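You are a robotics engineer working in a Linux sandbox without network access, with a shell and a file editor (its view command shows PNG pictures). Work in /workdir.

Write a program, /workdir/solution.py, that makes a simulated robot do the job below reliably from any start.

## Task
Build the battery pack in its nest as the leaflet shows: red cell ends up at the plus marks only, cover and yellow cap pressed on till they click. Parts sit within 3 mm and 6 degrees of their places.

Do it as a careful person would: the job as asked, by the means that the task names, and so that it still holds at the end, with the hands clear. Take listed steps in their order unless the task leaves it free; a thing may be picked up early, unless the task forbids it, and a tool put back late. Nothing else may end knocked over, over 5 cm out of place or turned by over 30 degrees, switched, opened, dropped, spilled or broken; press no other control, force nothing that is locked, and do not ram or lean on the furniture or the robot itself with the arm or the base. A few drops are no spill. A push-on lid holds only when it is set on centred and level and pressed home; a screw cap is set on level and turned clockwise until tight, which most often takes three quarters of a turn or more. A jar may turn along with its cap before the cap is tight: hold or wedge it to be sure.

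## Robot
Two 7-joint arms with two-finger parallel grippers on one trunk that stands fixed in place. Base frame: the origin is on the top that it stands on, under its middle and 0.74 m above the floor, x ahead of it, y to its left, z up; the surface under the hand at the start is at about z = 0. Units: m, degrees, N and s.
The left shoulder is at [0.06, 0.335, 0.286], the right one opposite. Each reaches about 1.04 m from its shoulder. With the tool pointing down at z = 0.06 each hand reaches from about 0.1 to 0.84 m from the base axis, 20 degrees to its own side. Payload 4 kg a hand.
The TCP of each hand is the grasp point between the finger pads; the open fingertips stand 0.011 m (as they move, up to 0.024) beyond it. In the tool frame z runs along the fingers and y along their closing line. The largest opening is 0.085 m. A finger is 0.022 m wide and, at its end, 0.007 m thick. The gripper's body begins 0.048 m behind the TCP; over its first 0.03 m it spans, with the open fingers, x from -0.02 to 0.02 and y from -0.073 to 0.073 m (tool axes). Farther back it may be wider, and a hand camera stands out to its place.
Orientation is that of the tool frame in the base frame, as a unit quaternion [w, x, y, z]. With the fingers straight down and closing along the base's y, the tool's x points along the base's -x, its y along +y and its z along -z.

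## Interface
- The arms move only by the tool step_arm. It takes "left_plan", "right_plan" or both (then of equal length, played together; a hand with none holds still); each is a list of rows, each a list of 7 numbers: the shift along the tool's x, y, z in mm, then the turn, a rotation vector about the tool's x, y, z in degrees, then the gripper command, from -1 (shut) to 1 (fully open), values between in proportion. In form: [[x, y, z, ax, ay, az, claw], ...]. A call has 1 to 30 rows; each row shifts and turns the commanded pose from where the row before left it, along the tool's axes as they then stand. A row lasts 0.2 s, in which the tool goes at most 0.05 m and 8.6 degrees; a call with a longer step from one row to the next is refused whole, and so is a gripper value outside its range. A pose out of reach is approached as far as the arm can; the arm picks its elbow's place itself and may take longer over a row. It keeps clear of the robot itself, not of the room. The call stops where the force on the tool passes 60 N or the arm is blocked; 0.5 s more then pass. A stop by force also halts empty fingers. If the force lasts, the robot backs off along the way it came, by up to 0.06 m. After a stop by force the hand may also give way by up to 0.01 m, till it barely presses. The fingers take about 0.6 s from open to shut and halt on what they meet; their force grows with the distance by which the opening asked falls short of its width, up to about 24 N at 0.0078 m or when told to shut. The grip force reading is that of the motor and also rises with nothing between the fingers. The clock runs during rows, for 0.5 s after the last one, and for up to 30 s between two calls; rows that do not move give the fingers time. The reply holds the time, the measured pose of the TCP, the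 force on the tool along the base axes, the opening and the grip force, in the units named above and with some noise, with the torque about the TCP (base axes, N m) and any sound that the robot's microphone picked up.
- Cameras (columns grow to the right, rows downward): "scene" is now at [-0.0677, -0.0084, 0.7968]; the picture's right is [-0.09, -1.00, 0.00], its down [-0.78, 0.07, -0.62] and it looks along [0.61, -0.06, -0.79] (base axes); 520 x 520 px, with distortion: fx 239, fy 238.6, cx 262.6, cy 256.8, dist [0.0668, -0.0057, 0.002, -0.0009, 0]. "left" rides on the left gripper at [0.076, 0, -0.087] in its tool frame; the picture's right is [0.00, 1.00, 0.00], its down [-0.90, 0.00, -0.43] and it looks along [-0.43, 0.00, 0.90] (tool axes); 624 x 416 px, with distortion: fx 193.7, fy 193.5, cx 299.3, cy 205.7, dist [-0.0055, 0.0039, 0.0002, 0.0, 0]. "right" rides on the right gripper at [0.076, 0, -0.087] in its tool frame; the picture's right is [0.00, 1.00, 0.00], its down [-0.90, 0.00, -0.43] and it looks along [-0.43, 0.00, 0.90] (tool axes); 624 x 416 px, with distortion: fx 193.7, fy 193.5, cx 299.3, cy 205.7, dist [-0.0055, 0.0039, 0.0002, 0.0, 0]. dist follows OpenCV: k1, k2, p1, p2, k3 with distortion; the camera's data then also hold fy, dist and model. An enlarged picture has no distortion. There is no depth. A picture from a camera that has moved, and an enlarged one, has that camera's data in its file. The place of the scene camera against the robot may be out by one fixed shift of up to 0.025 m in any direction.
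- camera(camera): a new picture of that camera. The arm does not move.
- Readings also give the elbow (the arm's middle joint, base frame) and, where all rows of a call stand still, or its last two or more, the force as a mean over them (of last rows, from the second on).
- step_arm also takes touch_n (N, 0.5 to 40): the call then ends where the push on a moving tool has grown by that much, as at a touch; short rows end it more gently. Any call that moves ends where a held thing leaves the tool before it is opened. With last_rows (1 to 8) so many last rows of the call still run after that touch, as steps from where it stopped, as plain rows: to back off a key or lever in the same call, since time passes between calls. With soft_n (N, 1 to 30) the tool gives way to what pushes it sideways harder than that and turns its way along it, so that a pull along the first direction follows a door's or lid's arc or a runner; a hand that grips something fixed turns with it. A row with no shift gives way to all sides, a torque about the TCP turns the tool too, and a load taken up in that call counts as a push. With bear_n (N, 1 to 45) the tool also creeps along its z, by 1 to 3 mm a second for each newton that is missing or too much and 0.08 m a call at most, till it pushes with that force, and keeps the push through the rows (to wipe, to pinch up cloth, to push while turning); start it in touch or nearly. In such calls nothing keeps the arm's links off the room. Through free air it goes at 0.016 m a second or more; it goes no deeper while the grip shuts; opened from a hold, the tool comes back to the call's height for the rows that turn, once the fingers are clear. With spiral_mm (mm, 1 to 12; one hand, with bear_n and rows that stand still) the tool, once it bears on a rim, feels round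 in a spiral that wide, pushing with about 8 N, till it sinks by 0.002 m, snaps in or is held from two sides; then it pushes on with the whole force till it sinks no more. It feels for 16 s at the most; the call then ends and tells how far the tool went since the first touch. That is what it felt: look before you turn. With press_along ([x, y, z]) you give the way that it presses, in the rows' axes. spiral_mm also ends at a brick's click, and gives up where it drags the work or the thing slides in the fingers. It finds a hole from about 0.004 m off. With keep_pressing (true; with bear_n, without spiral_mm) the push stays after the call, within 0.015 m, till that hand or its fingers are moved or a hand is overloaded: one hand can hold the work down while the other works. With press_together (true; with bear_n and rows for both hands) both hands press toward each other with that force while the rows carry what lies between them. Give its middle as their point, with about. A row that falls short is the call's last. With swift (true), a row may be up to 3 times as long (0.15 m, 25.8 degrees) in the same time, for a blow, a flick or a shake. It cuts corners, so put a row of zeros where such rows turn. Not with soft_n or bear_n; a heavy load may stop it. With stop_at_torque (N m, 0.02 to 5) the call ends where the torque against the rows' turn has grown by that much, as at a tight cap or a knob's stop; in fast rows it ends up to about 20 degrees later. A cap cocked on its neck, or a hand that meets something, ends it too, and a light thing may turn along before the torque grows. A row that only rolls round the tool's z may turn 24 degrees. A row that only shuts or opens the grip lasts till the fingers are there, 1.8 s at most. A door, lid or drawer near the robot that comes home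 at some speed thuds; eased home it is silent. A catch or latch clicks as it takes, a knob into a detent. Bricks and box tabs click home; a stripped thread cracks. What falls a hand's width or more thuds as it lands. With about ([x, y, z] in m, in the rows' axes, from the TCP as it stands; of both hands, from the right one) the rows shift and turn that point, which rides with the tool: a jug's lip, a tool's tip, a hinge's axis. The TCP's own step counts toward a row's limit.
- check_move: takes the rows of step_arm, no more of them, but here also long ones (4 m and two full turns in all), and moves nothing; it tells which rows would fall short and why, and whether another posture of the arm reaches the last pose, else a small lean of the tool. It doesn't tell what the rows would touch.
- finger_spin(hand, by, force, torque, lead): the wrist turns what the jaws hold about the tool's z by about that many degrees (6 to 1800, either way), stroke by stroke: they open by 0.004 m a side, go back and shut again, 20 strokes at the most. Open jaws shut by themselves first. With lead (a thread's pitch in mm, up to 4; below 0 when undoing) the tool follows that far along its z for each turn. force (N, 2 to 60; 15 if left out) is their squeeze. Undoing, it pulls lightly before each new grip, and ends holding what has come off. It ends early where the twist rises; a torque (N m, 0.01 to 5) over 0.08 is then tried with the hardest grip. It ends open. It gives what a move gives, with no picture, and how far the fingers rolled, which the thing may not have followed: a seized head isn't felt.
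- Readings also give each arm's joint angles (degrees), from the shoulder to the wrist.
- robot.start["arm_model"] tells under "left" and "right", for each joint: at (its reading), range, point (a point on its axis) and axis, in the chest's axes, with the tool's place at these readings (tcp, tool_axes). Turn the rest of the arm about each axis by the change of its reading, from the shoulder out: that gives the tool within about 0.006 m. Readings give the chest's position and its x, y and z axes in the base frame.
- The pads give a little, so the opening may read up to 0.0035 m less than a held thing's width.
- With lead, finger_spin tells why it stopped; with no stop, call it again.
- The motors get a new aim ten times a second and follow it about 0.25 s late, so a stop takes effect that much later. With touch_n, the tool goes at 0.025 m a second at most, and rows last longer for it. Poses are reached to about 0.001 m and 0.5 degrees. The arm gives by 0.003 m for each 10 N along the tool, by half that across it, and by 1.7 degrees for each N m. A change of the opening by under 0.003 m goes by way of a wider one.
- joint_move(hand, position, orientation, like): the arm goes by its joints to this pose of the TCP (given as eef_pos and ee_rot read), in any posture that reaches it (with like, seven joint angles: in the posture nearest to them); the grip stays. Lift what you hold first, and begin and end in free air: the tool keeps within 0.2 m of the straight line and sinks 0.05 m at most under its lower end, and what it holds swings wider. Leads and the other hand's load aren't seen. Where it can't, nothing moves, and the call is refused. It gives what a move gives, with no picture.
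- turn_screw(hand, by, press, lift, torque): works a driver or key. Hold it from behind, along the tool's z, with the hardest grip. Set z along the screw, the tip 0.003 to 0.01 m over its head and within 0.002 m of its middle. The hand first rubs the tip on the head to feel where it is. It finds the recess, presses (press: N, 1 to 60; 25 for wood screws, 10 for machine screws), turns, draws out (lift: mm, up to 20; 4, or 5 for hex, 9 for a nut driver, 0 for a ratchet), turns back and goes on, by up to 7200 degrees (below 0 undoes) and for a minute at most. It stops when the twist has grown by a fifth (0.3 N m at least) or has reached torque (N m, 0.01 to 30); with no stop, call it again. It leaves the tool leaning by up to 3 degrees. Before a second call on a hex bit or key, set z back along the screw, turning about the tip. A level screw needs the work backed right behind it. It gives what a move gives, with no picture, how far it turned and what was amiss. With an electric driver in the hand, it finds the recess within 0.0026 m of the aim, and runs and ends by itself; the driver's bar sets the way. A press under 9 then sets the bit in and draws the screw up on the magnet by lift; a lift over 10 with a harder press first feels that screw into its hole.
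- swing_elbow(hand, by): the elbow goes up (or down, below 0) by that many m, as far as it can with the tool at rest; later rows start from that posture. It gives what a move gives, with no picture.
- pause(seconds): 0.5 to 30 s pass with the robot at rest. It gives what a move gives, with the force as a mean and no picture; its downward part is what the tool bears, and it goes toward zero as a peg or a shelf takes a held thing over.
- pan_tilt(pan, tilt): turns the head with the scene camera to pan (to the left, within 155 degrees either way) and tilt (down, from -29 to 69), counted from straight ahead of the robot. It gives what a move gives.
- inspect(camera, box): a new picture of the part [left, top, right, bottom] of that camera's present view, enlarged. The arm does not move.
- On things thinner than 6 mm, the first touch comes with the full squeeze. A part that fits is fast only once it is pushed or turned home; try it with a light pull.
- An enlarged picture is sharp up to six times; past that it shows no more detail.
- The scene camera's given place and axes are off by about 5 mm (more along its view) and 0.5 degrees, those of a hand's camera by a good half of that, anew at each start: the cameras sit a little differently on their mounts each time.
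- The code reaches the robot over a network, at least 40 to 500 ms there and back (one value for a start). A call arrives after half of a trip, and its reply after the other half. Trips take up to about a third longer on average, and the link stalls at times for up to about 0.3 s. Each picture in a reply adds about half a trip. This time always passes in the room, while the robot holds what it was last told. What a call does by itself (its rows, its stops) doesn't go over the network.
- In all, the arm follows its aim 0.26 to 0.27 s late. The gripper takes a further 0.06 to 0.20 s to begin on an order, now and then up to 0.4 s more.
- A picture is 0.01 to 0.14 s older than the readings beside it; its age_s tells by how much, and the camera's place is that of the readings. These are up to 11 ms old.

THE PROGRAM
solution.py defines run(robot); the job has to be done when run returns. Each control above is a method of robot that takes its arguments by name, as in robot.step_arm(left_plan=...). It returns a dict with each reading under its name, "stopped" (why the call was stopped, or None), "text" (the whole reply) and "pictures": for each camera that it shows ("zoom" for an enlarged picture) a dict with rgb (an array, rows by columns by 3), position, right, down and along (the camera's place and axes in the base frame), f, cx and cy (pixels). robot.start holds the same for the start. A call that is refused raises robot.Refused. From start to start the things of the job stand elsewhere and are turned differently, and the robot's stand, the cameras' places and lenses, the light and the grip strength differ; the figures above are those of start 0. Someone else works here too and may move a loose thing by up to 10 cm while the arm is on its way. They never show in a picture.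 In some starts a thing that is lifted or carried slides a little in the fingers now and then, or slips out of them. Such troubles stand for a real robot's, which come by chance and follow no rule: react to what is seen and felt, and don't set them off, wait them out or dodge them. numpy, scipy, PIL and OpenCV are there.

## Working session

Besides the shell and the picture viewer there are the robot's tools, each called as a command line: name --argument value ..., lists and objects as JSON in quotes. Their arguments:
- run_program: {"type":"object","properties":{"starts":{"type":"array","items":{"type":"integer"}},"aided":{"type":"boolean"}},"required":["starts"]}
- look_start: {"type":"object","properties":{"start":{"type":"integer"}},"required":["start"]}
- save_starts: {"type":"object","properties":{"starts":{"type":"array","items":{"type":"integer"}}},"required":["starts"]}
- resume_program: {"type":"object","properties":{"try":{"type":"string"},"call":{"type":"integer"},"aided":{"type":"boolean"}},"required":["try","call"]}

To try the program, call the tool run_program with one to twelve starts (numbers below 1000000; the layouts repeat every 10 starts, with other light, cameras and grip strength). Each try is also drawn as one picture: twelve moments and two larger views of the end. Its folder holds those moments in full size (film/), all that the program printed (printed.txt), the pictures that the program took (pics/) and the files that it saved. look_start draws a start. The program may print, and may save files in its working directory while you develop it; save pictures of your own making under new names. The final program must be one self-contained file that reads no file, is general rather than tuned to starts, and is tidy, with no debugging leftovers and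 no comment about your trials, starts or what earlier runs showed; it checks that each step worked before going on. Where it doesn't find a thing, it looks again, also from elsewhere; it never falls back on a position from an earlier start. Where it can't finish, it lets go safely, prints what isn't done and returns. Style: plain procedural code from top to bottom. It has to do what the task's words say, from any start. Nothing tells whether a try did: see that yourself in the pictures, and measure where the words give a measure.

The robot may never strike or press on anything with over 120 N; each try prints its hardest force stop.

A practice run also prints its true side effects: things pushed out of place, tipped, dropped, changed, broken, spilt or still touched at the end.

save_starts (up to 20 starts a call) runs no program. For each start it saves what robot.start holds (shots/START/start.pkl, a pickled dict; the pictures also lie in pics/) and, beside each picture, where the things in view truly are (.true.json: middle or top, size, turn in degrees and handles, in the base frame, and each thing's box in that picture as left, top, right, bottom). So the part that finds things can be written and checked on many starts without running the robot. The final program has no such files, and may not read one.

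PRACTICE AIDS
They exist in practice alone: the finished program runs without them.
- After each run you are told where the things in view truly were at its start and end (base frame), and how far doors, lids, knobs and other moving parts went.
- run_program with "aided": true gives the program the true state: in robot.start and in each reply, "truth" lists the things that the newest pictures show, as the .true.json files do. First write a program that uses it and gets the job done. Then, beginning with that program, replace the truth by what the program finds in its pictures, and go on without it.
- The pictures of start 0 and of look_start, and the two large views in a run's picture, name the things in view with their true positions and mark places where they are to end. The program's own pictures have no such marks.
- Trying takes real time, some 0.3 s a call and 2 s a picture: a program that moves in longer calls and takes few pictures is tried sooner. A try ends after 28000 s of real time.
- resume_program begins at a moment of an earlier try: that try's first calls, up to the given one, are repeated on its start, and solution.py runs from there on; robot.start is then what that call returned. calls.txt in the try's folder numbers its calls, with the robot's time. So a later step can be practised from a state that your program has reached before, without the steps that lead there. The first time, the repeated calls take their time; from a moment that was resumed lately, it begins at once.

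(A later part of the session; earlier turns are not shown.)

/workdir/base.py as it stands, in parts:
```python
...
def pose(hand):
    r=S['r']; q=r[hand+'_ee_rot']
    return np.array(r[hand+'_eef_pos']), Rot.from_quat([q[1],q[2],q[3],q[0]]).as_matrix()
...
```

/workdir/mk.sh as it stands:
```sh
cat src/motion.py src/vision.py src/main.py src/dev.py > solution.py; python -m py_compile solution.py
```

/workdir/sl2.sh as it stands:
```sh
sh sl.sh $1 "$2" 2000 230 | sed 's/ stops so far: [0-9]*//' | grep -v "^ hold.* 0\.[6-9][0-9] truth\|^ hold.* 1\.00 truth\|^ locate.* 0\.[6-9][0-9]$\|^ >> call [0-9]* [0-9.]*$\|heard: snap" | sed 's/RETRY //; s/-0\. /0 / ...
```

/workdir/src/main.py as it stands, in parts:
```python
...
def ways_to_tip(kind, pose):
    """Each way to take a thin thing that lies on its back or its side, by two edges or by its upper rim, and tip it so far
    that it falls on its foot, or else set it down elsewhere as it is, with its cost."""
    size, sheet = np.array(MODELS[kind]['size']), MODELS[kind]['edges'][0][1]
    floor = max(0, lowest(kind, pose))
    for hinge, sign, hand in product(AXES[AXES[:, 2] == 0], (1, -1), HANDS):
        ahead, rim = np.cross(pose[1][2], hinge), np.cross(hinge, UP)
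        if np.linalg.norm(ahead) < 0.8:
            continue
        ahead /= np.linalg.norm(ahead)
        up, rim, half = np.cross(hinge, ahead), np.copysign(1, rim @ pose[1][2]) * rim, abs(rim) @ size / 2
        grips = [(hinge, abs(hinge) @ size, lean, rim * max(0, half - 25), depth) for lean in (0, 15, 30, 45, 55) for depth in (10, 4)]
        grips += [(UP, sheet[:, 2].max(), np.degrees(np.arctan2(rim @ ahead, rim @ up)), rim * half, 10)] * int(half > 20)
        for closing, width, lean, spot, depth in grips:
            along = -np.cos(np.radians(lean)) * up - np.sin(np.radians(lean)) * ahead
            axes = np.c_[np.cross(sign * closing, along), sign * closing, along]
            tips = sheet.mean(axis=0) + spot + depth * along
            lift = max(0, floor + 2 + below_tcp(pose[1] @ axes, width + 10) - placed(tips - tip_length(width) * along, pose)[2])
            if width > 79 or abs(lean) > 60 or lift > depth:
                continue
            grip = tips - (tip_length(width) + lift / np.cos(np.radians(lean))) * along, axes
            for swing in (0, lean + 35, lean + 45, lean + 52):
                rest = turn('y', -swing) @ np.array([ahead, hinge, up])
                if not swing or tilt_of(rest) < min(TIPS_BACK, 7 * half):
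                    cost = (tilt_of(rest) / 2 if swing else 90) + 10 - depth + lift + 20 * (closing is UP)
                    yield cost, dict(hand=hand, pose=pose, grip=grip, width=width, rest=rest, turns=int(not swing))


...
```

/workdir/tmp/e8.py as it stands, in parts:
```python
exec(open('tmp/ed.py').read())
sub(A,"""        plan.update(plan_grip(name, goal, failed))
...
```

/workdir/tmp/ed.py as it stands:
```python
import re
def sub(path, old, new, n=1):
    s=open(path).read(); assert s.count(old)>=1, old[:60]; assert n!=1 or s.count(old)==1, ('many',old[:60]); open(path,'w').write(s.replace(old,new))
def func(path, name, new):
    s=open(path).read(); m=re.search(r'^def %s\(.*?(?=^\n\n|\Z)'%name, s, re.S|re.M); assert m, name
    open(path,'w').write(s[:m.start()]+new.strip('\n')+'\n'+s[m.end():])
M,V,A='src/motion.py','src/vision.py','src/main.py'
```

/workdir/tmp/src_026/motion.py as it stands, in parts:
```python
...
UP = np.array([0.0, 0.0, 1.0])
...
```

```bash
cd /workdir; sed -n 1,330p src/vision.py
```

```text
# ---------------------------------------------------------------- shapes (mm)
# A part's own axes: x along its length toward the BUTTON end, z up from its foot.

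def box(length, width, z0, z1, x=0.0, y=0.0, bevel=0.0):
    corners = {(x + a * (length / 2 - c), y + b * (width / 2 - d), z)
               for a in (-1, 1) for b in (-1, 1) for c, d in ((bevel, 0), (0, bevel)) for z in (z0, z1)}
    return np.array(sorted(corners), float)


def disc(diameter, z0, z1, x=0.0, y=0.0, n=20):
    angles = np.arange(n) * 2 * np.pi / n
    return np.array([(x + diameter / 2 * np.cos(a), y + diameter / 2 * np.sin(a), z)
                     for a in angles for z in sorted({z0, z1})])


def patch(length, width, z, x=0.0, y=0.0, nx=5, ny=3):
    return np.array([(x + a * length, y + b * width, z)
                     for a in np.linspace(-0.5, 0.5, nx) for b in np.linspace(-0.5, 0.5, ny)])


def border(length, width, *heights):
    """Spots along a rectangle. Given at two heights, a spot counts if it agrees at either."""
    steps = np.linspace(-0.42, 0.42, 4)
    return np.array([[p for s in (-0.5, 0.5) for t in steps
                      for p in ((t * length, s * width, z), (s * length, t * width, z))] for z in heights])


def dots(places, z):
    return np.array([(x, y, z) for x, y in places], float)


def faces(points):
    """The planes that bound a convex solid; None for a flat shape."""
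    return np.unique(ConvexHull(points).equations.round(6), axis=0) if np.ptp(points, axis=0).min() > 0 else None


def placed(points, pose):
    return points @ pose[1].T + pose[0]


def level(x, y, z, yaw):
    return np.array([x, y, z], float), turn('z', yaw)


def joined(a, b):
    return a[0] + a[1] @ b[0], a[1] @ b[1]


def inverse(pose):
    return -pose[1].T @ pose[0], pose[1].T


def pivot(kind, pose):
    """A frame fixed to the thing, at its middle and with the axes of the base."""
    return UP * MODELS[kind]['size'][2] / 2, pose[1].T


def surround(kind, pose, margin=0):
    length, width, height = MODELS[kind]['size']
    return placed(box(length + 2 * margin, width + 2 * margin, 0, height), pose)


def apart(kind, a, b):
    """How far the thing's corners lie from each other at these two poses; of a round thing, its ends."""
    points = surround(kind, ORIGIN) * (1 if MODELS[kind]['period'] else UP)
    return np.linalg.norm(placed(points, a) - placed(points, b), axis=1).max()


def tilt_of(R):
    return np.degrees(np.arccos(np.clip(R[2, 2], -1, 1)))


def yaw_of(R):
    return np.degrees(np.arctan2(R[1, 0], R[0, 0]))


def wrap(degrees, period=360.0):
    return (degrees + period / 2) % period - period / 2


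ORIGIN = level(0, 0, 0, 0)
AXES = np.vstack([np.eye(3), -np.eye(3)])
RESTS = np.array([turn('x', angle) for angle in (0, 90, 180, 270)] + [turn('y', 90), turn('y', 270)])
COLUMNS = [-43.0, -21.5, 0.0, 21.5, 43.0]
SOCKETS = [(x, y) for x in COLUMNS for y in (12.5, -12.5)]
RACK_HOLES = [(x, y) for y in (23.0, -23.0) for x in (84.0, 42.0, 0.0, -42.0, -84.0)]
NEST_PIECES = [box(175, 115, 0, 8.4), box(12.3, 47.5, 0, 12.8, 74.7), box(127, 69, 0, 19)]
RACK_PIECES = [box(242, 97, 0, 5.5), box(213, 93, 0, 25)]
TRAY_FLOOR = 4.0
TABS = [-43.0, -10.75, 32.25]
BETWEEN = [(x + 10.75, 0) for x in COLUMNS[:4]]


def cell_model(end):
    top = [('red', disc(12, 65, 65, n=10))] if end == 'red' else [('neutral', disc(11, 65, 65, n=10))]
    return dict(size=(18, 18, 65), period=0, colour='green',
                spots=top + [('neutral', disc(3, 65, 65, n=4)), ('not blue', disc(16, 65, 65, n=10)),
                             ('green', disc(6, 30, 42, n=4)), ('not ' + top[0][0], disc(17.4, 65, 65, n=10))],
                edges=[('green', disc(18.3, 1.0, 64.6, n=28)),
                       ('red', disc(16.4, 65, 65)) if end == 'red' else ('not green', disc(14.8, 65.1, 65.1))])


def plate_model(length):
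    return dict(size=(length, 45, 16), period=180, colour='copper',
                spots=[('copper', border(length - 4, 41, 1)), ('copper', patch(length - 8, 20, 1)),
                       ('not copper', border(length + 5, 50, 0))]
                + [('not copper', patch(0, 36, 0, side * (length / 2 + 3), nx=1)) for side in (-1, 1)],
                edges=[('warm', box(length, 45, 0, 1, bevel=1.7)), ('warm', np.vstack([box(2, 12.2, 1, 13), box(2, 7.5, 15.3, 15.3)]))],
                top=[('edged', box(0, 12, 4, 9))],
                props=[turn('y', 180 - np.degrees(np.arctan2(14.3, length / 2 - 1))), turn('x', 137)])


# For each kind of thing: its size, after how many degrees it looks the same, its main colour, the colours
# that show at spots on and around it, and convex pieces with the tone that sets off their outlines.
MODELS = {
    'nest': dict(size=(175, 115, 18), period=360, colour=None,
                 spots=[('reddish', patch(7, 40, 12.5, 74.7)),
                        ('red', dots([(x + a, -46 + b) for x in COLUMNS[::2] for a in (-5, 5) for b in (-5, 5)], 8.4)),
                        ('not red', dots([(x + a, -46 + b) for x in COLUMNS[1::2] for a in (-5, 5) for b in (-5, 5)], 8.4)),
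                        ('neutral', border(168, 110, 8)), ('blue', border(190, 130, 0))],
                 edges=[('red' if k % 2 == 0 else 'light', box(17.9, 17.9, 8.4, 8.4, x, -46)) for k, x in enumerate(COLUMNS)]
                 + [('not red' if k % 2 == 0 else 'dark', box(12.07, 2.66, 8.4, 8.4, x, -46)) for k, x in enumerate(COLUMNS)]
                 + [('not red', box(2.66, 12.07, 8.4, 8.4, x, -46)) for x in COLUMNS[::2]]
                 + [('warm', box(126.4, 68.8, 8.4, 18.3)), ('red', box(12.3, 47.5, 8.4, 12.8, 74.7, bevel=1))]),
    'rack': dict(size=(240, 96, 25), period=180, colour=None,
                 spots=[('green', np.array([dots(RACK_HOLES, z) for z in (30, 48)])),
                        ('not blue', border(230, 86, 6)), ('neutral', patch(126, 0, 25, nx=4, ny=1)),
                        ('blue', border(254, 112, 0, 25))],
                 edges=[('green', disc(18, 26, 70.5, x, y, 12)) for x, y in RACK_HOLES]),
    'shell': dict(size=(113, 56, 24), period=180, colour='sooty',
                  spots=[('charcoal', dots([(x, y) for x, _ in BETWEEN for y in (-22, 0, 22)], 24)), ('pit', dots(SOCKETS, 24)),
                         ('not charcoal', border(121, 64, 0, 22))],
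                  edges=[('black', box(112.8, 56, 0, 17.5)), ('black', box(107, 49.8, 17.5, 24))]
                  + [('hole', disc(19.1, 23, 23, x, y)) for x, y in SOCKETS]),
    'plus cell': cell_model('red'),
    'minus cell': cell_model('grey'),
    'frame': dict(size=(108, 50, 16), period=360, colour='grey',
                  spots=[('grey', dots(BETWEEN + [(x, 0) for x in COLUMNS], 12)), ('not blue', border(105, 47, 14)),
                         ('not grey', dots(SOCKETS, 12)), ('not grey', border(116, 58, 0, 16)),
                         ('reddish', patch(6, 48, 14, 50, nx=4, ny=13)[:, None])],
                  edges=[('warm', box(108, 50.4, 0, 15.1)), ('red', box(1.8, 47.5, 12.9, 12.9, 52.85))]
                  + [('hole', disc(16.5, 11.1, 11.1, x, y)) for x, y in SOCKETS]),
    'narrow plate': plate_model(17),
    'wide plate': plate_model(38.8),
    'board': dict(size=(104, 49, 22), period=360, colour='green',
                  spots=[('green', border(99, 44, 1.6)), ('white', patch(11, 26, 22, -26)),
                         ('not green', border(111, 56, 0))],
                  edges=[('green', box(104, 48.6, 0, 1.6)),
                         ('pale', np.vstack([box(16, 32, 1.6, 20, -26, bevel=1.5), box(13, 29, 22, 22, -26, bevel=1)]))]
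                  + [('red', box(7, 3.2, 1.7, 1.7, x, y)) for x in TABS for y in (-9.3, 9.3)]),
    'spring': dict(size=(10.4, 10.4, 12), period=0, colour='steel',
                   spots=[('steel', disc(8.5, 5, 11, n=8)), ('not steel', border(19, 19, 0, 12))],
                   edges=[('steel', disc(10.6, 0.9, 10.8))], props=[turn('y', 90)]),
    'button': dict(size=(16, 36, 18), period=180, colour='red',
                   spots=[('red', patch(11, 21, 17, nx=3, ny=5)), ('red', patch(8, 22, 3, nx=3, ny=3)),
                          ('not red', border(23, 42, 0, 17))],
                   edges=[('red', np.vstack([box(16, 26, 0, 15), box(12, 22, 17.5, 17.5)])), ('red', box(11.7, 36, 0, 2))]),
    'cover': dict(size=(113, 56, 78), period=360, colour='sooty',
                  spots=[('charcoal', patch(30, 20, 70, 10)), ('charcoal', patch(10, 46, 70, -47, nx=3, ny=5)),
                         ('charcoal', border(110, 50, 70)), ('pit', patch(12, 27, 74, -26, nx=3)),
                         ('pit', patch(12, 22, 70, 43, nx=3)), ('not charcoal', border(123, 66, 0, 70))],
                  edges=[('black', box(113.3, 56, 0, 70)), ('warm', box(113, 55.8, 70, 70)), ('hole', box(19, 35.5, 74.4, 74.4, -26)),
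                         ('hole', box(20, 30, 70.2, 70.2, 43))]),
    'cap': dict(size=(29, 45, 12.3), period=180, colour='yellow',
                spots=[('yellow', border(24, 40, 12)), ('yellow', patch(12, 24, 12)), ('not yellow', border(36, 52, 0, 12)),
                       ('blue', border(50, 66, 0))],
                edges=[('warm', np.vstack([box(28.6, 44.6, 0, 11.3), box(26.6, 42.6, 12.3, 12.3)]))]),
}


# ---------------------------------------------------------------- pictures

TABLE_COLOUR = np.array([0.335, 0.565, 0.83])   # the blue top, with white at one


def ramp(value, low, high):
    return np.clip((value - low) / (high - low), 0, 1)


def balanced(rgb, hand):
    """The picture with the camera's cast and exposure taken out by way of the table's colour. Channels that are
    clipped all count as equally bright."""
    pixels = rgb[::4, ::4].reshape(-1, 3).astype(float)
    table = pixels[(pixels[:, 2] > 1.5 * pixels[:, 0]) & (pixels[:, 2] > 1.15 * pixels[:, 1]) & (pixels[:, 2] > 60)]
    if len(table) > 0.03 * len(pixels):
        table = table[table[:, 2] >= np.median(table[:, 2])]
        gains[hand] = TABLE_COLOUR / np.median(table, axis=0)
    gain = gains.get(hand, np.full(3, 1 / 220))
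    image = rgb * (gain + ramp(rgb.astype(float), 225, 254) * (gain.max() - gain))
    return cv2.GaussianBlur(image.astype(np.float32), (0, 0), 0.8)


def speck(view):
    """Where the picture is without hue and full of fine detail, as on a coil of steel."""
    scale = view['f'] / view['eye'][2]
    detail = np.hypot(*np.gradient(tone(view, 'shade')))
    soft = cv2.GaussianBlur(view['image'], (0, 0), scale)
    busy = ramp(cv2.GaussianBlur(np.minimum(detail, 0.05), (0, 0), 0.7 * scale), 0.008, 0.032)
    dull = ramp(np.ptp(soft, axis=2) / (soft.max(axis=2) + 0.03), 0.55, 0.35)
    return cv2.erode((busy * dull).astype(np.float32), cv2.getStructuringElement(cv2.MORPH_ELLIPSE, (5, 5)))


def colour(view, name):
    """How surely each pixel has this colour, from 0 to 1."""
    if name.startswith('not '):
        return 1 - colour(view, name[4:])
    if name not in view['colours']:
        r, g, b = cv2.split(view['image'])
        top = np.maximum(np.maximum(r, g), b) + 0.03
        dull = ramp((top - 0.03 - np.minimum(np.minimum(r, g), b)) / top, 0.42, 0.25)
        view['colours'][name] = {
            'blue': lambda: ramp((b - r) / top, 0.25, 0.42) * ramp((b - g) / top, 0.0, 0.15),
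            'green': lambda: ramp((g - np.maximum(r, b)) / top, 0.05, 0.2),
            'red': lambda: ramp((r - g) / top, 0.3, 0.55) * ramp((g - b) / top, 0.22, 0.12),
            'reddish': lambda: ramp((r - g) / top, 0.0, 0.3),
            'copper': lambda: ramp((r - g) / top, 0.18, 0.33) * ramp((g - b) / top, 0.06, 0.14),
            'yellow': lambda: ramp((g - b) / top, 0.18, 0.34) * ramp((r - g) / top, -0.16, -0.06) * ramp(g, 0.3, 0.45),
            'neutral': lambda: dull,
            'charcoal': lambda: dull * ramp(r, 0.06, 0.11) * ramp(r, 0.55, 0.42),
            'sooty': lambda: ramp(top, 0.56, 0.42) * ramp((b - r) / top, 0.5, 0.38) * ramp(np.maximum(r, g) - b, 0.1, 0.05),
            'pit': lambda: ramp(r, 0.16, 0.1) * ramp(top, 0.33, 0.23),
            'grey': lambda: dull * ramp(top, 0.3, 0.42) * ramp(r, 0.95, 0.8),
            'steel': lambda: speck(view),
            'edged': lambda: ramp(ndimage.maximum_filter(np.hypot(*np.gradient(tone(view, 'shade'))), 7), 0.008, 0.025),
            'white': lambda: dull * ramp(r, 0.55, 0.75),
        }[name]()
    return view['colours'][name]


def tone(view, name):
    """A plain mix of the colour channels, in which edges keep their true place."""
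    if name.startswith('not '):
        return -tone(view, name[4:])
    if name == 'steel':
        return colour(view, name)
    if name == 'shade':
        return 0.5 * np.log(view['image'].mean(axis=2) + 0.08)
    mix = {'light': (0.33, 0.33, 0.33), 'dark': (-0.33, -0.33, -0.33), 'black': (0.7, 0, -1.4), 'hole': (-0.6, -0.4, 0), 'pale': (1, 0, 0), 'red': (1, -1, 0),
           'green': (-0.3, 1, -0.7), 'warm': (1, 0, -1), 'cool': (-3, 0, 3.2)}[name]
    return view['image'] @ np.float32(mix)


def project(view, points):
    local = (points - view['eye']) @ view['axes']
    return view['centre'] + view['f'] * local[..., :2] / np.maximum(local[..., 2:], 1.0)


def sample(image, pixels, outside):
    flat = pixels.reshape(-1, 2).T
    values = ndimage.map_coordinates(image, flat[::-1], order=1, cval=outside)
    return values.reshape(pixels.shape[:-1])


def entry(eye, points, planes, margin):
    """Which part of the way from the eye to each point lies before a convex solid; 1 if it is not in the way."""
    start = planes[:, :3] @ eye + planes[:, 3] + margin
    slope = (points - eye) @ planes[:, :3].T
    cross = -start / np.where(abs(slope) < 1e-9, 1e-9, slope)
    enter = np.where(slope < 0, cross, 0).max(axis=1)
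    leave = np.where(slope >= 0, cross, 1).min(axis=1)
    return np.where(enter < np.minimum(leave, 1), enter, 1)


def hidden(eye, points, planes, margin=0.4):
    return entry(eye, points, planes, margin) < 1


def finger_solids(width):
    tip, half = tip_length(width), width / 2
    return [box(span, depth, tip - z0, tip - z1, y=side * (half + depth / 2 - 0.6))
            for side in (-1, 1) for span, depth, z0, z1 in ((24, 9.5, 39, -1), (26, 16, 50, 7), (42, 36, 90, 36))]


def mark_fingers(view, width):
    """Note what the hand's own fingers cover, and what else can hide a thing."""
    solids = [placed(solid, view['tool']) for solid in finger_solids(width)]
    covered = np.zeros(view['image'].shape[:2], np.uint8)
    for solid in solids:
        cv2.fillConvexPoly(covered, cv2.convexHull(project(view, solid).astype(np.int32)), 1)
    return dict(view, solids=[faces(solid) for solid in solids + bench.get('fixed', [])], covered=covered > 0)


def read_off(image, pixels, outside):
    """The image's values at the nearest pixels."""
    u, v = np.moveaxis(np.clip(pixels + 1.5, 0, np.array(image.shape[::-1]) + 1).astype(int), -1, 0)
    return np.pad(image, 1, constant_values=outside)[v, u]


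def likeness(view, spots, places, turns):
    """How well the colours agree with a thing at each of these places and turns, from 0 to 1."""
    total = np.ones(len(places))
    for name, points in spots:
        pixels = project(view, points @ turns.transpose(0, 2, 1)[:, None] + places[:, None, None])
        total *= 0.03 + 0.97 * read_off(np.where(view['covered'], 0.6, colour(view, name)), pixels, 0.3).max(axis=1).mean(axis=1)
    return total


def search(view, kind, floor, centre, radius, avoid=()):
    """The pose within the radius where the picture looks most like this thing, and its likeness."""
    model = MODELS[kind]

    def rated(poses):
        turns = Rotation.from_rotvec(poses[:, 2:] * UP, degrees=True).as_matrix()
        return likeness(view, model['spots'], poses * [1, 1, 0] + floor * UP, turns)

    step = min(model['size'][1] / 5, model['size'][0] / 4, 8)
    swing = np.degrees(2.5 * step / max(model['size'][:2])) if model['period'] else 0
    ticks = np.arange(-int(radius / step), int(radius / step) + 1) * step
    places = np.stack(np.meshgrid(ticks, ticks), -1).reshape(-1, 2) + centre[:2]
    name, points = model['spots'][0]
    points = points.reshape(-1, 3)
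    near = int(2 * np.hypot(*points[:, :2].T).min() * view['f'] / (view['eye'][2] - floor - points[0, 2])) + 5
    pixels = project(view, np.c_[places, np.full(len(places), floor + points[0, 2])])
    keep = sample(cv2.dilate(colour(view, name), np.ones((near, near), np.uint8)), pixels, 0) > 0.4
    for other in avoid:
        keep &= np.hypot(*(places - other[:2]).T) > 0.7 * min(model['size'][:2])
    if not keep.any():
        return None, 0.0
    yaws = np.arange(0, model['period'], swing) if swing else [0.0]
    poses = np.vstack([np.c_[places[keep], np.full(keep.sum(), yaw)] for yaw in yaws])
    scores = np.concatenate([rated(poses[k:k + 5000]) for k in range(0, len(poses), 5000)])
    nudges = np.array([(a, b, c) for a in (-1, 0, 1) for b in (-1, 0, 1) for c in (-1, 0, 1)]) * [step, step, swing]
    for scale, count in ((0.5, 60), (0.25, 30), (0.12, 12), (0.06, 6)):
        poses = np.unique((poses[np.argsort(-scores)[:count], None] + nudges * scale).reshape(-1, 3), axis=0)
        scores = rated(poses)
    best = poses[scores.argmax()]
    alike = (scores > 0.98 * scores.max()) & (abs(poses - best) <= [step, step, swing]).all(axis=1)
    x, y, yaw = poses[alike].mean(axis=0)
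```

```bash
cd /workdir; sed -n 330,590p src/vision.py; cat tmp/q.py; cat tmp/pi.py
```

```text
    x, y, yaw = poses[alike].mean(axis=0)
    return level(x, y, floor, yaw), scores.max()


def scale_at(view, kind, pose):
    """Pixels to the mm at the thing."""
    return view['f'] / np.linalg.norm(view['eye'] - pose[0] - pose[1] @ UP * MODELS[kind]['size'][2] / 2)


def outline(view, kind, pose):
    """The visible outlines of the thing's pieces: for each its tone, points in the thing's axes and
    their outward directions in the picture."""
    pieces = [(name, points, faces(points)) for name, points in MODELS[kind]['edges']]
    eye = (view['eye'] - pose[0]) @ pose[1]
    lines = []
    for name, points, own in pieces:
        pixels = project(view, placed(points, pose))
        hull = cv2.convexHull(pixels.astype(np.float32), returnPoints=False)[:, 0]
        marks, normals, run = [], [], 3.0
        for a, b in zip(hull, np.roll(hull, -1)):
            dx, dy = pixels[b] - pixels[a]
            length = min(np.hypot(dx, dy), 2000)
            for t in np.arange(run, length, 6) / length:
                marks.append(points[a] + t * (points[b] - points[a]))
                normals.append(np.array([dy, -dx]) / np.hypot(dx, dy))
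            run = (run - length) % 6
        if not marks or (own is None and eye[2] < points[0, 2]):
            continue
        marks, normals = np.array(marks), np.array(normals)
        at = project(view, placed(marks, pose))
        normals *= np.sign(((at - pixels.mean(axis=0)) * normals).sum(axis=1))[:, None]
        seen = ((at > 4) & (at < np.array(view['image'].shape[1::-1]) - 5)).all(axis=1)
        for other_name, other, planes in pieces:
            if planes is not None and planes is not own and (own is not None or (planes @ np.r_[points.mean(axis=0), 1]).max() > -0.5):
                seen &= ~hidden(eye, marks, planes)
                if other_name == name and own is not None:
                    ring = cv2.convexHull(project(view, placed(other, pose)).astype(np.float32))
                    seen &= [cv2.pointPolygonTest(ring, tuple(map(float, p)), False) < 0 for p in at + 1.5 * normals]
        for planes in view['solids']:
            seen &= ~hidden(view['eye'], placed(marks, pose), planes, 0)
        if seen.any():
            lines.append((name, marks[seen], normals[seen]))
    return lines


def learn(view, kind, pose):
    """All edges that this picture shows on the thing, in the form of an outline."""
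    solids = [planes for planes in (faces(points) for _, points in MODELS[kind]['edges']) if planes is not None]
    eye = (view['eye'] - pose[0]) @ pose[1]
    free = cv2.erode((~view['covered']).astype(np.uint8), np.ones((5, 5), np.uint8), borderValue=0) > 0
    lines = []
    for name in ('shade', MODELS[kind]['edges'][0][0]):
        image = tone(view, name).astype(np.float32)
        dy, dx = np.gradient(image)
        v, u = np.nonzero(free & (cv2.Canny((dx * 2000).astype(np.int16), (dy * 2000).astype(np.int16), 25, 45, L2gradient=True) > 0))
        normals = -np.c_[dx[v, u], dy[v, u]] / np.hypot(dx[v, u], dy[v, u])[:, None]
        at = np.c_[u, v] + normals * steepest(image, np.c_[u, v], normals, 1)[0][:, None]
        far = eye + 400 * np.c_[(at - view['centre']) / view['f'], np.ones(len(at))] @ view['axes'].T @ pose[1]
        depth = np.min([entry(eye, far, planes, -0.5) for planes in solids], axis=0)
        on = np.flatnonzero(depth < 1)
        on = on[np.random.default_rng(0).permutation(len(on))[:400]]
        if len(on):
            lines.append((name, eye + depth[on, None] * (far[on] - eye), normals[on]))
    return lines


def steepest(image, at, normals, reach):
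    """Where the image falls most steeply along each normal (pixels), and whether that is a clear edge."""
    offsets = np.arange(-reach - 2, reach + 3.0)
    profile = sample(image, at[:, None] + normals[:, None] * offsets[:, None], np.nan)
    drop = np.nan_to_num(profile[:, :-2] - profile[:, 2:]) / 2
    peak = drop[:, 1:-1].argmax(axis=1) + 1
    left, mid, right = (drop[np.arange(len(peak)), peak + k] for k in (-1, 0, 1))
    shift = offsets[peak + 1] + 0.5 * np.clip((left - right) / np.minimum(left - 2 * mid + right, -1e-6), -1, 1)
    return shift, (mid >= left) & (mid >= right) & (mid > 0.008)


def weight(name):
    return 0.3 if name == 'hole' else 1.0


def shifted(pose, change, about=ORIGIN):
    """The pose after a shift (mm) and a turn (degrees) along the axes of about, a frame fixed to the thing."""
    step = np.array(change[:3], float), Rotation.from_rotvec(change[3:], degrees=True).as_matrix()
    return joined(joined(joined(pose, about), step), inverse(about))


def sweep(views, kind, pose, limits, about=ORIGIN, learnt=None):
    """Try shifts and turns within the limits, ever finer. Returns the pose whose outline meets the most edges."""
    random, limits = np.random.default_rng(0), np.array(limits, float)
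    lever = np.repeat([1, np.radians(max(MODELS[kind]['size']) / 2)], 3)
    lines = [(k, name, placed(marks[::2], inverse(about)), normals[::2])
             for k, view in enumerate(views) for name, marks, normals in learnt or outline(view, kind, pose)]
    scales = [scale_at(view, kind, pose) for view in views]
    finest = max(0.7, 1.2 / min(scales))
    cells = np.prod(2 * (limits * lever)[limits > 0] / finest)
    count = int(np.clip(2 * cells, 200, 6000))
    step = finest * max(1, (cells / count) ** (1 / np.count_nonzero(limits)))
    changes = random.uniform(-1, 1, (count, 6)) * limits
    while True:
        turns = Rotation.from_rotvec(changes[:, 3:], degrees=True).as_matrix()
        total, slopes = np.zeros(len(changes)), {}
        for k, name, marks, normals in lines:
            view, width = views[k], step * scales[k]
            if (k, name) not in slopes:
                slopes[k, name] = np.gradient(cv2.GaussianBlur(tone(view, name), (0, 0), 0.5 * width))
            pixels = project(view, placed(marks @ turns.transpose(0, 2, 1) + changes[:, None, :3], joined(pose, about)))
            u, v = np.moveaxis(np.clip(pixels + 0.5, 0, np.array(view['image'].shape[1::-1]) - 1).astype(int), -1, 0)
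            drop = -(slopes[k, name][1][v, u] * normals[:, 0] + slopes[k, name][0][v, u] * normals[:, 1]) * width
            total += weight(name) * np.tanh(np.maximum(drop, 0) / 0.12).sum(axis=1)
        best = changes[np.argsort(-total)[:30]]
        if step <= finest:
            return shifted(pose, best[0], about)
        changes = np.vstack([best, np.repeat(best, 60, axis=0) + random.normal(0, 0.5 * step, (1800, 6)) / lever * (limits > 0)])
        step = max(finest, 0.7 * step)


def edges_near(view, kind, pose, span, learnt=None):
    """For each point of the outline the edge within span (mm) of it. A row holds the point, the edge's
    pixel, its outward direction in mm to the pixel, and a weight that is zero where no edge shows."""
    scale = scale_at(view, kind, pose)
    rows = [np.zeros((0, 8))]
    for name, marks, normals in learnt or outline(view, kind, pose):
        at = project(view, placed(marks, pose))
        shift, clear = steepest(tone(view, name), at, normals, max(2, int(span * scale)))
        rows.append(np.c_[marks, at + normals * shift[:, None], normals / scale, clear * weight(name)])
    return np.vstack(rows)


def misfit(view, pose, edges):
    """How far (mm) the edges lie from the outline at this pose."""
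    return ((project(view, placed(edges[:, :3], pose)) - edges[:, 3:5]) * edges[:, 5:7]).sum(axis=1)


def fit(views, kind, pose, freedom, about=ORIGIN, learnt=None):
    """Lay the thing's outline on the edges in the pictures. freedom: how far it is likely to shift (mm) and
    turn (degrees). Returns the pose and the share of the outline that has an edge."""
    freedom, x = np.array(freedom, float), np.zeros(6)

    def errors_at(x):
        return np.concatenate([misfit(view, shifted(pose, x * freedom, about), rows) for view, rows in zip(views, edges)])

    for span in (1.0, 0.7, 0.5) if learnt else (1.8, 1.3, 1.0):
        edges = [edges_near(view, kind, shifted(pose, x * freedom, about), span, learnt) for view in views]
        weights = np.vstack(edges)[:, 7]
        if np.count_nonzero(weights) < 6:
            return pose, 0.0
        for _ in range(4):
            errors = errors_at(x)
            slopes = np.array([errors_at(x + d) - errors for d in np.eye(6) * 1e-3]) * 1e3
            weighted = slopes * weights / (1 + (errors * 4 / span) ** 2)
            x -= np.linalg.solve(weighted @ slopes.T + 0.1 * np.eye(6), weighted @ errors + 0.1 * x)
    tolerance = max(0.5, 1.2 / scale_at(views[0], kind, pose))
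    return shifted(pose, x * freedom, about), np.mean((abs(errors_at(x)) < tolerance) & (weights > 0))


def locate(view, kind, floor, centre, radius, avoid=()):
    """Find a thing that stands on a level floor. Returns its pose and how sure that is, from 0 to 1."""
    pose, score = search(view, kind, floor, centre, radius, avoid)
    if score < 0.2:
        return None, 0.0
    limits = np.array([6, 6, 0, 0, 0, 6 if MODELS[kind]['period'] else 0])
    pose, share = fit([view], kind, sweep([view], kind, pose, limits), limits)
    return pose, score * share


def contrast(view, patches, points, width):
    """For each set of points: how well their convex outline parts the patches from the rest of the picture,
    and the share of that outline that the picture shows."""
    pixels = project(view, points)
    corners = np.take_along_axis(pixels, (pixels @ disc(2, 0, 0, n=16)[:, :2].T).argmax(axis=1)[..., None], axis=1)
    sides = np.roll(corners, -1, axis=1) - corners
    lengths = np.linalg.norm(sides, axis=2, keepdims=True) + 1e-6
    outward = (sides[..., ::-1] * [width, -width] / lengths)[:, :, None]
    at = corners[:, :, None] + sides[:, :, None] * np.array([[0.12], [0.37], [0.63], [0.88]])
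    soft = cv2.GaussianBlur(patches, (0, 0), 0.5 * width)
    shown = read_off(~view['covered'], at + outward, False) * lengths / lengths.sum(axis=1, keepdims=True) / 4
    return ((read_off(soft, at - outward, 0) - read_off(soft, at + outward, 0)) * shown).sum(axis=(1, 2)), shown.sum(axis=(1, 2))


def hunt(views, patches, kind, centre, reach):
    """Poses within reach (x, y) of the centre, on any side and at any height, at which the thing's main piece fills a patch
    of its colour in the pictures. Returns them with their scores, the best first."""
    random, count = np.random.default_rng(0), 60000
    piece = MODELS[kind]['edges'][0][1]
    middle = piece.mean(axis=0)
    rays = [(np.argwhere(patch > 0.25)[:, ::-1] - view['centre']) / view['f'] for view, patch in zip(views, patches)]
    eyes = np.repeat([view['eye'] for view in views], [len(part) for part in rays], axis=0)
    rays = np.vstack([np.c_[part, np.ones(len(part))] @ view['axes'].T for view, part in zip(views, rays)])
    if not len(rays):
        return []
    picks = random.integers(len(rays), size=count)
    turns = Rotation.from_rotvec(random.uniform(0, 2 * np.pi, (count, 1)) * UP).as_matrix() @ random.choice(RESTS, count)
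    heights = (turns[:, 2] @ (middle - piece).T).max(axis=1) + random.uniform(-60, 90, count).clip(0)
    places = eyes[picks] + rays[picks] * ((heights - eyes[picks, 2]) / rays[picks, 2])[:, None]
    near = np.flatnonzero((abs(places - centre)[:, :2] < reach).all(axis=1))[:15000]
    if not len(near):
        return []
    places, turns = places[None, near], turns[None, near]
    lever = np.linalg.norm(piece - middle, axis=1).max()
    for width, keep in zip(np.geomspace(0.15 * lever + 1, 1, 9), (240, 180, 130, 90, 60, 40, 30, 24, 24)):
        points = ((piece - middle) @ turns.swapaxes(-1, -2) + places[:, :, None]).reshape(-1, len(piece), 3)
        steps, shown = np.sum([contrast(view, patch, points, max(width * view['f'] / (view['eye'] - centre)[2], 1.5))
                               for view, patch in zip(views, patches)], axis=0)
        foot = points[..., 2].min(axis=1)
        scores = (steps / np.maximum(shown, 1) - np.maximum(-0.02 * foot, 0.0006 * foot)).reshape(places.shape[:2])
        chains = np.argsort(-scores.max(axis=0))[:keep]
        best = scores.argmax(axis=0)[chains], chains
        found = list(zip(places[best], turns[best], scores[best]))
        nudges = random.normal(0, 0.6 * width, (30, len(chains), 6)) * random.uniform(0, 1.5, (30, 1, 1))
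        nudges[0] = 0
        places = places[best] + nudges[..., :3]
        turns = Rotation.from_rotvec(nudges[..., 3:].reshape(-1, 3) * 1.5 / lever).as_matrix().reshape(30, -1, 3, 3) @ turns[best]
    return [((place - R @ middle, R), score) for place, R, score in found]


def propped(views, kind, near, R):
    """The pose that fits best among those near this one in which the thing lies tilted as R says."""
    middle, results = MODELS[kind]['edges'][0][1].mean(axis=0), []
    for yaw in range(0, 360, 30):
        turned = turn('z', yaw) @ R
        pose, about = (placed(middle, near) - turned @ middle, turned), (middle, turned.T)
        pose[0][2] -= min(0, lowest(kind, pose))
        results.append(fit(views, kind, sweep(views, kind, pose, (8, 8, 5, 0, 0, 16), about), (3, 3, 3, 0, 0, 3), about))
    return max(results, key=lambda result: result[1] ** 2 * (0.3 + right_way_up(views, kind, result[0])))[0]


def flips(kind, pose):
    """The poses in which the thing's main piece fills the same room as in this one."""
    about = MODELS[kind]['edges'][0][1].mean(axis=0), np.eye(3)
    return [pose] + [shifted(pose, 180 * change, about) for change in np.eye(6)[3:6 if MODELS[kind]['period'] == 360 else 4]]


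def side_likeness(views, spots, pose, side, unseen):
    """How well the colours agree on the thing's top (side 1) or under its foot (-1), in the pictures that show it."""
    rays = np.array([view['eye'] for view in views]) - placed(spots[0][1].reshape(-1, 3).mean(axis=0), pose)
    facing = (side * rays @ pose[1][:, 2] / np.linalg.norm(rays, axis=1)).clip(0)
    scores = [likeness(view, spots, pose[0][None], pose[1][None])[0] for view in views]
    return (facing @ scores + 0.02 * unseen) / (facing.sum() + 0.02)


def coil_likeness(view, pose):
    """How well the stripes on the spring run across its axis, from 0 to 1."""
    middle, end = project(view, placed(np.outer([6, 12], UP), pose))
    spots = middle + patch(6, 6, 0, nx=13, ny=13)[:, :2] * scale_at(view, 'spring', pose)
    slopes = np.array([sample(slope, spots, 0) for slope in np.gradient(tone(view, 'shade'))[::-1]])
    return np.sum(((end - middle) @ slopes) ** 2) / (np.sum((end - middle) ** 2) * np.sum(slopes ** 2) + 1e-9)


def right_way_up(views, kind, pose):
    """How surely the thing's top is where the pose has it, from 0 to 1. Of a cell, the redder end is plus."""
    if kind == 'spring':
        return np.mean([coil_likeness(view, pose) for view in views])
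    if kind.endswith('cell'):
        top, foot = (side_likeness(views, [('reddish', disc(11, z, z))], pose, side, 0.25) for z, side in ((65, 1), (0, -1)))
        return 0.5 + (top - foot) * (0.5 if kind == 'plus cell' else -0.5)
    spots = [(name, points) for name, points in MODELS[kind]['spots'] if not name.startswith(('not', 'blue'))]
    unseen = {'button': 0.85, 'narrow plate': 0.4, 'wide plate': 0.4}.get(kind, 0.15)
    return side_likeness(views, MODELS[kind].get('top', spots), pose, 1, unseen)
exec(open('tmp/pi.py').read())
def show(name,p):
    global K
    K=kinds[name]; where[name]=p; t1=time.time(); plan=plan_grip(name,joined(pack['nest'],level(0,0,10,0)),[])
    if plan is None: print('NONE'); return
    tips=plan['grip'][0]+plan['grip'][1][:,2]*tip_length(plan['width'])
    print(name,'tilt %.0f'%tilt_of(p[1]),'|',showplan(plan),'crowd %.0f'%crowding(plan,walls_around(name,-1)),'tips',tips.round(1),'corner %.1f'%(plan['tool'][0][2]-below_tcp(plan['tool'][1],plan['open'])),'final tilt %.0f'%tilt_of(plan['rest']),'endcorner %.1f'%(joined(plan['end'],plan['grip'])[0][2]-below_tcp(joined(plan['end'],plan['grip'])[1],plan['width'])),'%.0fs'%(time.time()-t1))
for run,n in (('022_start53',59),('025_start61',61),('025_start61',70),('022_start53',67),('022_start58',145),('020_start45',28),('022_start56',137)):
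    V,name,g,r=mviews(run,n); p,s=pose_in(V,name,g); show(name,p)
V,name,g,r=mviews('022_start53',59)
def lying(kind,R,x,y):
    P=np.vstack([q for _,q in MODELS[kind]['edges']])@R.T
    return np.array([x,y,-P[:,2].min()]),R
for yaw in (0,70,200):
  show('board',lying('board',turn('z',yaw)@turn('y',-164),400,150))
  show('board',lying('board',turn('z',yaw)@turn('x',110),400,150))
  show('wide plate',lying('wide plate',turn('z',yaw)@turn('x',137),470,80))
exec(open("fd3.py").read())
import pickle
def setstate(v):
    for d,s in zip((where,built,kinds),v['state']): d.clear(); d.update(s)
    if 'bench' in v: bench.update(v['bench'])
    else:
        bench.update({k:pack[k] for k in ('spare','table','leaflet')}); rack=where.pop('rack')
        s=bench['spare']; bench['spare']=s[(((s[:,0]-200)//32+(s[:,1]+700)//32)%2==0)]
        bench['fixed']=[placed(piece, pose) for pose, pieces in ((pack['nest'], NEST_PIECES), (rack, RACK_PIECES)) for piece in pieces]
def mviews(run,n):
    V=[lv(run,k) for k in range(n-3,n+1)]; setstate(V[-1]); name,guess,res=pickle.load(open('runs/%s/m%03d.pkl'%(run,n),'rb')); return V,name,guess,res
def ntruth(v,kind,pose):
    T=things(v)
    if not T: return ''
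    c=middle_of(kind,pose); q=min(T,key=lambda q:np.linalg.norm(np.array(q['centre'])*1000-c)); d=np.array(q['centre'])*1000-c
    return 'truth %s tilt %s'%(d.round(1),q.get('tilt')) if np.linalg.norm(d)<25 else ''
def showplan(p):
    return '%s lean %.0f tw %.0f w %.0f strain %.0f '%(p['hand'],tilt_of(-p['tool'][1]),heading(p['hand'],p['tool'])[1],p['width'],strain(p['hand'],p['tool']))+('' if p['rest'] is None else 'top %s end %s lean %.0f strain %.0f'%(p['rest'][2].astype(int),middle_of(K,p['end']).round(),tilt_of(-joined(p['end'],p['grip'])[1]),strain(p['hand'],joined(p['end'],p['grip']))))
```

```bash
cd /workdir; python - <<'E'
exec(open('tmp/ed.py').read())
sub(A,"ahead, rim = np.cross(pose[1][2], hinge), np.cross(hinge, UP)","ahead, rim = np.cross(hinge, pose[1][2]), np.cross(hinge, UP)")
sub(A,"up, rim, half = np.cross(hinge, ahead), np.copysign","up, rim, half = np.cross(ahead, hinge), np.copysign")
E
sh mk.sh; timeout 500 python tmp/q.py; sh sl2.sh 026_start5 "TOPPLE spring" 60
```

```text
narrow plate tilt 118 | left lean 15 tw -70 w 45 strain 1 top [0 0 0] end [552. -40.  12.] lean 52 strain 1 crowd 0 tips [3.9 0.  1.4] corner 3.0 final tilt 51 endcorner -4.2 1s
narrow plate tilt 119 | right lean 55 tw 129 w 45 strain 1 top [0 0 0] end [552. -40.   4.] lean 55 strain 1 crowd 7 tips [-0.4  0.  -2.9] corner 2.2 final tilt 119 endcorner 1.1 0s
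narrow plate tilt 120 | right lean 30 tw 41 w 45 strain 0 top [0 0 0] end [552. -40.  12.] lean 52 strain 1 crowd 21 tips [2.4 0.  0.5] corner 78.8 final tilt 38 endcorner -4.6 1s
narrow plate tilt 178 | right lean 15 tw 49 w 45 strain 0 top [0 0 0] end [552. -84.   7.] lean 15 strain 0 crowd 54 tips [ 2.9  0.  10.1] corner 71.0 final tilt 178 endcorner 2.3 14s
wide plate tilt 142 | right lean 15 tw -61 w 45 strain 1 top [0 0 0] end [552. -84.   7.] lean 15 strain 1 crowd 40 tips [1.6 0.  4.2] corner 7.4 final tilt 142 endcorner 5.7 0s
wide plate tilt 142 | left lean 55 tw -103 w 45 strain 1 top [0 0 0] end [552. 100.  19.] lean 45 strain 1 crowd 0 tips [3.4 0.  0.3] corner 2.0 final tilt 42 endcorner 3.0 0s
spring tilt 83 | left lean 38 tw 31 w 10 strain 0 top [0 0 1] end [552. 136.   5.] lean 45 strain 1 crowd 9 tips [1.8 0.  4.5] corner 1.7 final tilt 0 endcorner -4.2 0s
board tilt 164 | left lean 0 tw 31 w 49 strain 0 top [0 0 0] end [420. 444.  20.] lean 0 strain 1 crowd 0 tips [24.2  0.  10.4] corner 28.8 final tilt 164 endcorner 26.8 5s
board tilt 110 | left lean 20 tw 42 w 2 strain 0 top [0 0 0] end [464. 444.  24.] lean 52 strain 0 crowd 0 tips [ 0.  14.5  0.8] corner 32.2 final tilt 38 endcorner 18.4 1s
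wide plate tilt 137 | left lean 0 tw -58 w 39 strain 1 top [0 0 0] end [552. -40.  10.] lean 0 strain 0 crowd 0 tips [ 0.  -6.8  7.8] corner 7.2 final tilt 137 endcorner 5.7 2s
board tilt 164 | right lean 55 tw 28 w 49 strain 0 top [0 0 0] end [552. -40.  52.] lean 45 strain 1 crowd 0 tips [17.5  0.   4.1] corner 23.2 final tilt 64 endcorner 56.5 2s
board tilt 110 | left lean 20 tw 97 w 2 strain 1 top [0 0 0] end [464. 444.  24.] lean 52 strain 0 crowd 0 tips [ 0.  14.5  0.8] corner 32.2 final tilt 38 endcorner 18.4 1s
wide plate tilt 137 | left lean 30 tw 9 w 39 strain 0 top [0 0 0] end [552. -40.  24.] lean 45 strain 1 crowd 0 tips [ 0.  -9.6  3.4] corner 2.3 final tilt 62 endcorner 5.3 1s
board tilt 164 | left lean 55 tw -152 w 49 strain 2 top [0 0 0] end [420. 444.  50.] lean 52 strain 0 crowd 0 tips [17.5  0.   4.1] corner 23.2 final tilt 57 endcorner 51.9 0s
board tilt 110 | left lean 20 tw 34 w 2 strain 0 top [0 0 0] end [420. 444.  24.] lean 52 strain 1 crowd 0 tips [ 0.  14.5  0.8] corner 32.2 final tilt 38 endcorner 18.4 1s
wide plate tilt 137 | left lean 45 tw -63 w 39 strain 1 top [0 0 0] end [552. -40.  22.] lean 45 strain 1 crowd 0 tips [ 0.  -9.9  0.8] corner 2.0 final tilt 47 endcorner 2.0 1s
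TOPPLE spring
 picked left psi 225 grip [4 0 28] held [-4.2 0 28.5] w 10.8 f 39.8 lean 0 
 >> call 42 102.9 heard: thud
 INJECT topple spring [0 0 -31][-88 0 0]
spring call 42 t 102.9
 locate v16 spring [539.3 117 -0.9][0 0 0] 0.00
 hunt v17 spring [550.7 24.1 14.3][-179.3 20.7 84 ] 0.82
 measure v21 spring [550.7 24.1 14.3][-179.3 20.7 84 ] -> [550.2 20.3 11.7][-180 -2.6 91.9] tilt 177 share 0.76 truth pack cell [-42.2 -136.6 33.3] tilt 180 yaw 90.0
 picked left psi 123 grip [17.7 -0.1 -13.7] held [0.9 -0.1 24.1] w 10.5 f 39.7 lean 58 rest 90
 >> call 70 169.1 stopped in row 5 (left hand): the held thing left the tool
 Trouble: stopped in row 5 (left hand): the held thing left the tool
 go_home left [-32 41 -65 120 14 -7 31]
 hunt v28 spring [528 -64.6 0.2][8.7 -7.9 -133.3] 0.48
 hunt v32 spring [441.9 -316.7 0.8][14.3 -6.3 -150.4] 0.45
 measure v36 spring [441.9 -316.7 0.8][14.3 -6.3 -150.4] -> [444.7 -314.2 6.2][-180 -16.9 -130.7] tilt 163 share 0.90 truth pack cell [18.4 31.6 38.5] tilt 0 yaw 90.0
 go_home right [-84 44 -88 115 13 45 57]
 hunt v39 spring [443.4 -317.1 11.8][-173.6 10.7 26.5] 0.45
 hunt v43 spring [513.3 206.4 14.3][-151.5 14.4 157.2] 0.43
 measure v47 spring [513.3 206.4 14.3][-151.5 14.4 157.2] -> [512.8 200.4 12.1][180 -7.8 81.6] tilt 172 share 0.38 truth narrow bus plate [45.1 41.8 5.8] tilt 0 yaw 97.0
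 Trouble: the spring does not stay in view call 130
 go_home left [-40 33 -38 101 -33 57 110]
 measure v57 spring [513.1 201 12.2][179.5 -8.4 97.9] -> [511.2 206.9 7.2][-180 -86.4 -82.4] tilt 94 share 0.38 truth narrow bus plate [46 42 5.1] tilt 0 yaw 97.0
 Trouble: the fingers met something beside the spring call 150
 go_home right [-4 64 -70 78 9 35 63]
 measure v63 spring [512.2 206.8 7.3][177.2 -86.6 -80.9] -> [512.5 200.5 11.6][-180 -8 62.3] tilt 172 share 0.36 truth narrow bus plate [45.1 41.8 6.4] tilt 0 yaw 97.0
 go_home left [-30 32 -22 97 -39 66 119]
 Trouble: the spring does not stay in view call 181
 go_home left [-24 26 -13 105 -49 62 -59]
 go_home left [-48 40 -54 98 -18 54 98]
 measure v75 spring [512.8 200.8 11.4][179.9 -8.2 92.5] -> [512.1 200.5 11.2][180 -9.5 56 ] tilt 170 share 0.39 truth narrow bus plate [45.3 41.7 6.7] tilt 0 yaw 97.0
 Trouble: the fingers met something beside the spring call 207
 go_home left [-2 64 -24 40 -3 118 -38]
 go_home left [-4 66 -36 39 5 118 137]
 measure v84 spring [512.5 201.3 11.1][-178.1 -9.1 16.8] -> [511.3 207.1 7.4][-180 -88.9 -82 ] tilt 91 share 0.40 truth narrow bus plate [45.9 41.9 4.7] tilt 0 yaw 97.0
 Trouble: the fingers met something beside the spring call 231
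 go_home right [7 54 -55 69 2 47 61]
 go_home right [21 45 -20 70 -36 53 -96]
 measure v91 spring [512 205 7.5][127.2 -88.1 -26.6] -> [512.8 201.4 3.4][0 0 -133] tilt 0 share 0.25 truth narrow bus plate [45.2 41.6 2.6] tilt 0 yaw 97.0
 hunt v92 spring [512.9 201.8 0 ][3.1 -0.9 82.4] 0.54
 measure v96 spring [512.9 201.8 0 ][3.1 -0.9 82.4] -> [512.1 200 11 ][180 -12.4 55.6] tilt 168 share 0.36 truth narrow bus plate [45.2 41.9 6.9] tilt 0 yaw 97.0
 go_home left [58 42 79 87 -41 84 -92]
 Trouble: the fingers met something beside the spring call 267
 go_home left [-2 57 -17 42 -11 118 -43]
 go_home left [-8 60 -38 43 2 116 129]
 measure v104 spring [511.9 201.1 11 ][-177.2 -12.1 31.2] -> [512.7 200.9 0.4][0 0 -76] tilt 0 share 0.34 truth narrow bus plate [45.3 42.1 5.6] tilt 0 yaw 97.0
 locate v105 spring [512.2 201.1 0.4][0 0 0] 0.20
 hunt v106 spring [478.3 468.7 10.8][129.9 -12.9 132.3] 0.54
 measure v110 spring [478.3 468.7 10.8][129.9 -12.9 132.3] -> [478.8 463.6 7.5][0 -88.1 -82.5] tilt 88 share 0.42 truth wide bus plate [66 -114.5 4.2] tilt 0 yaw 97.0
 Trouble: the spring does not stay in view call 308
 go_home left [-58 43 -20 81 -30 90 131]
 go_home left [-43 36 2 82 -35 89 -44]
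 measure v121 spring [479.6 466.1 7.7][41.5 -87.2 -122.9] -> [484.5 471.1 7.4][0 -89 8.2] tilt 89 share 0.44 truth wide bus plate [65.4 -115.3 4.5] tilt 0 yaw 97.0
 Trouble: the fingers met something beside the spring call 329
 measure v128 spring [484.1 471.2 7.4][75.1 -86.8 -68 ] -> [484.5 471 7.2][0 -89.1 7.7] tilt 89 share 0.44 truth wide bus plate [65.4 -115.2 4.7] tilt 0 yaw 97.0
 Trouble: the fingers met something beside the spring call 347
TOPPLE FAILED spring the spring could not be set in
TOPPLE other wide plate
 locate v131 wide plate [551.4 293.6 4 ][0 0 97.1] 0.57
 picked left psi 187 grip [0 0 30.3] held [0 0 30] w 1.6 f 32.5 lean 0 
 INJECT topple other wide plate [0 0 -47.5][-65 0 0]
```

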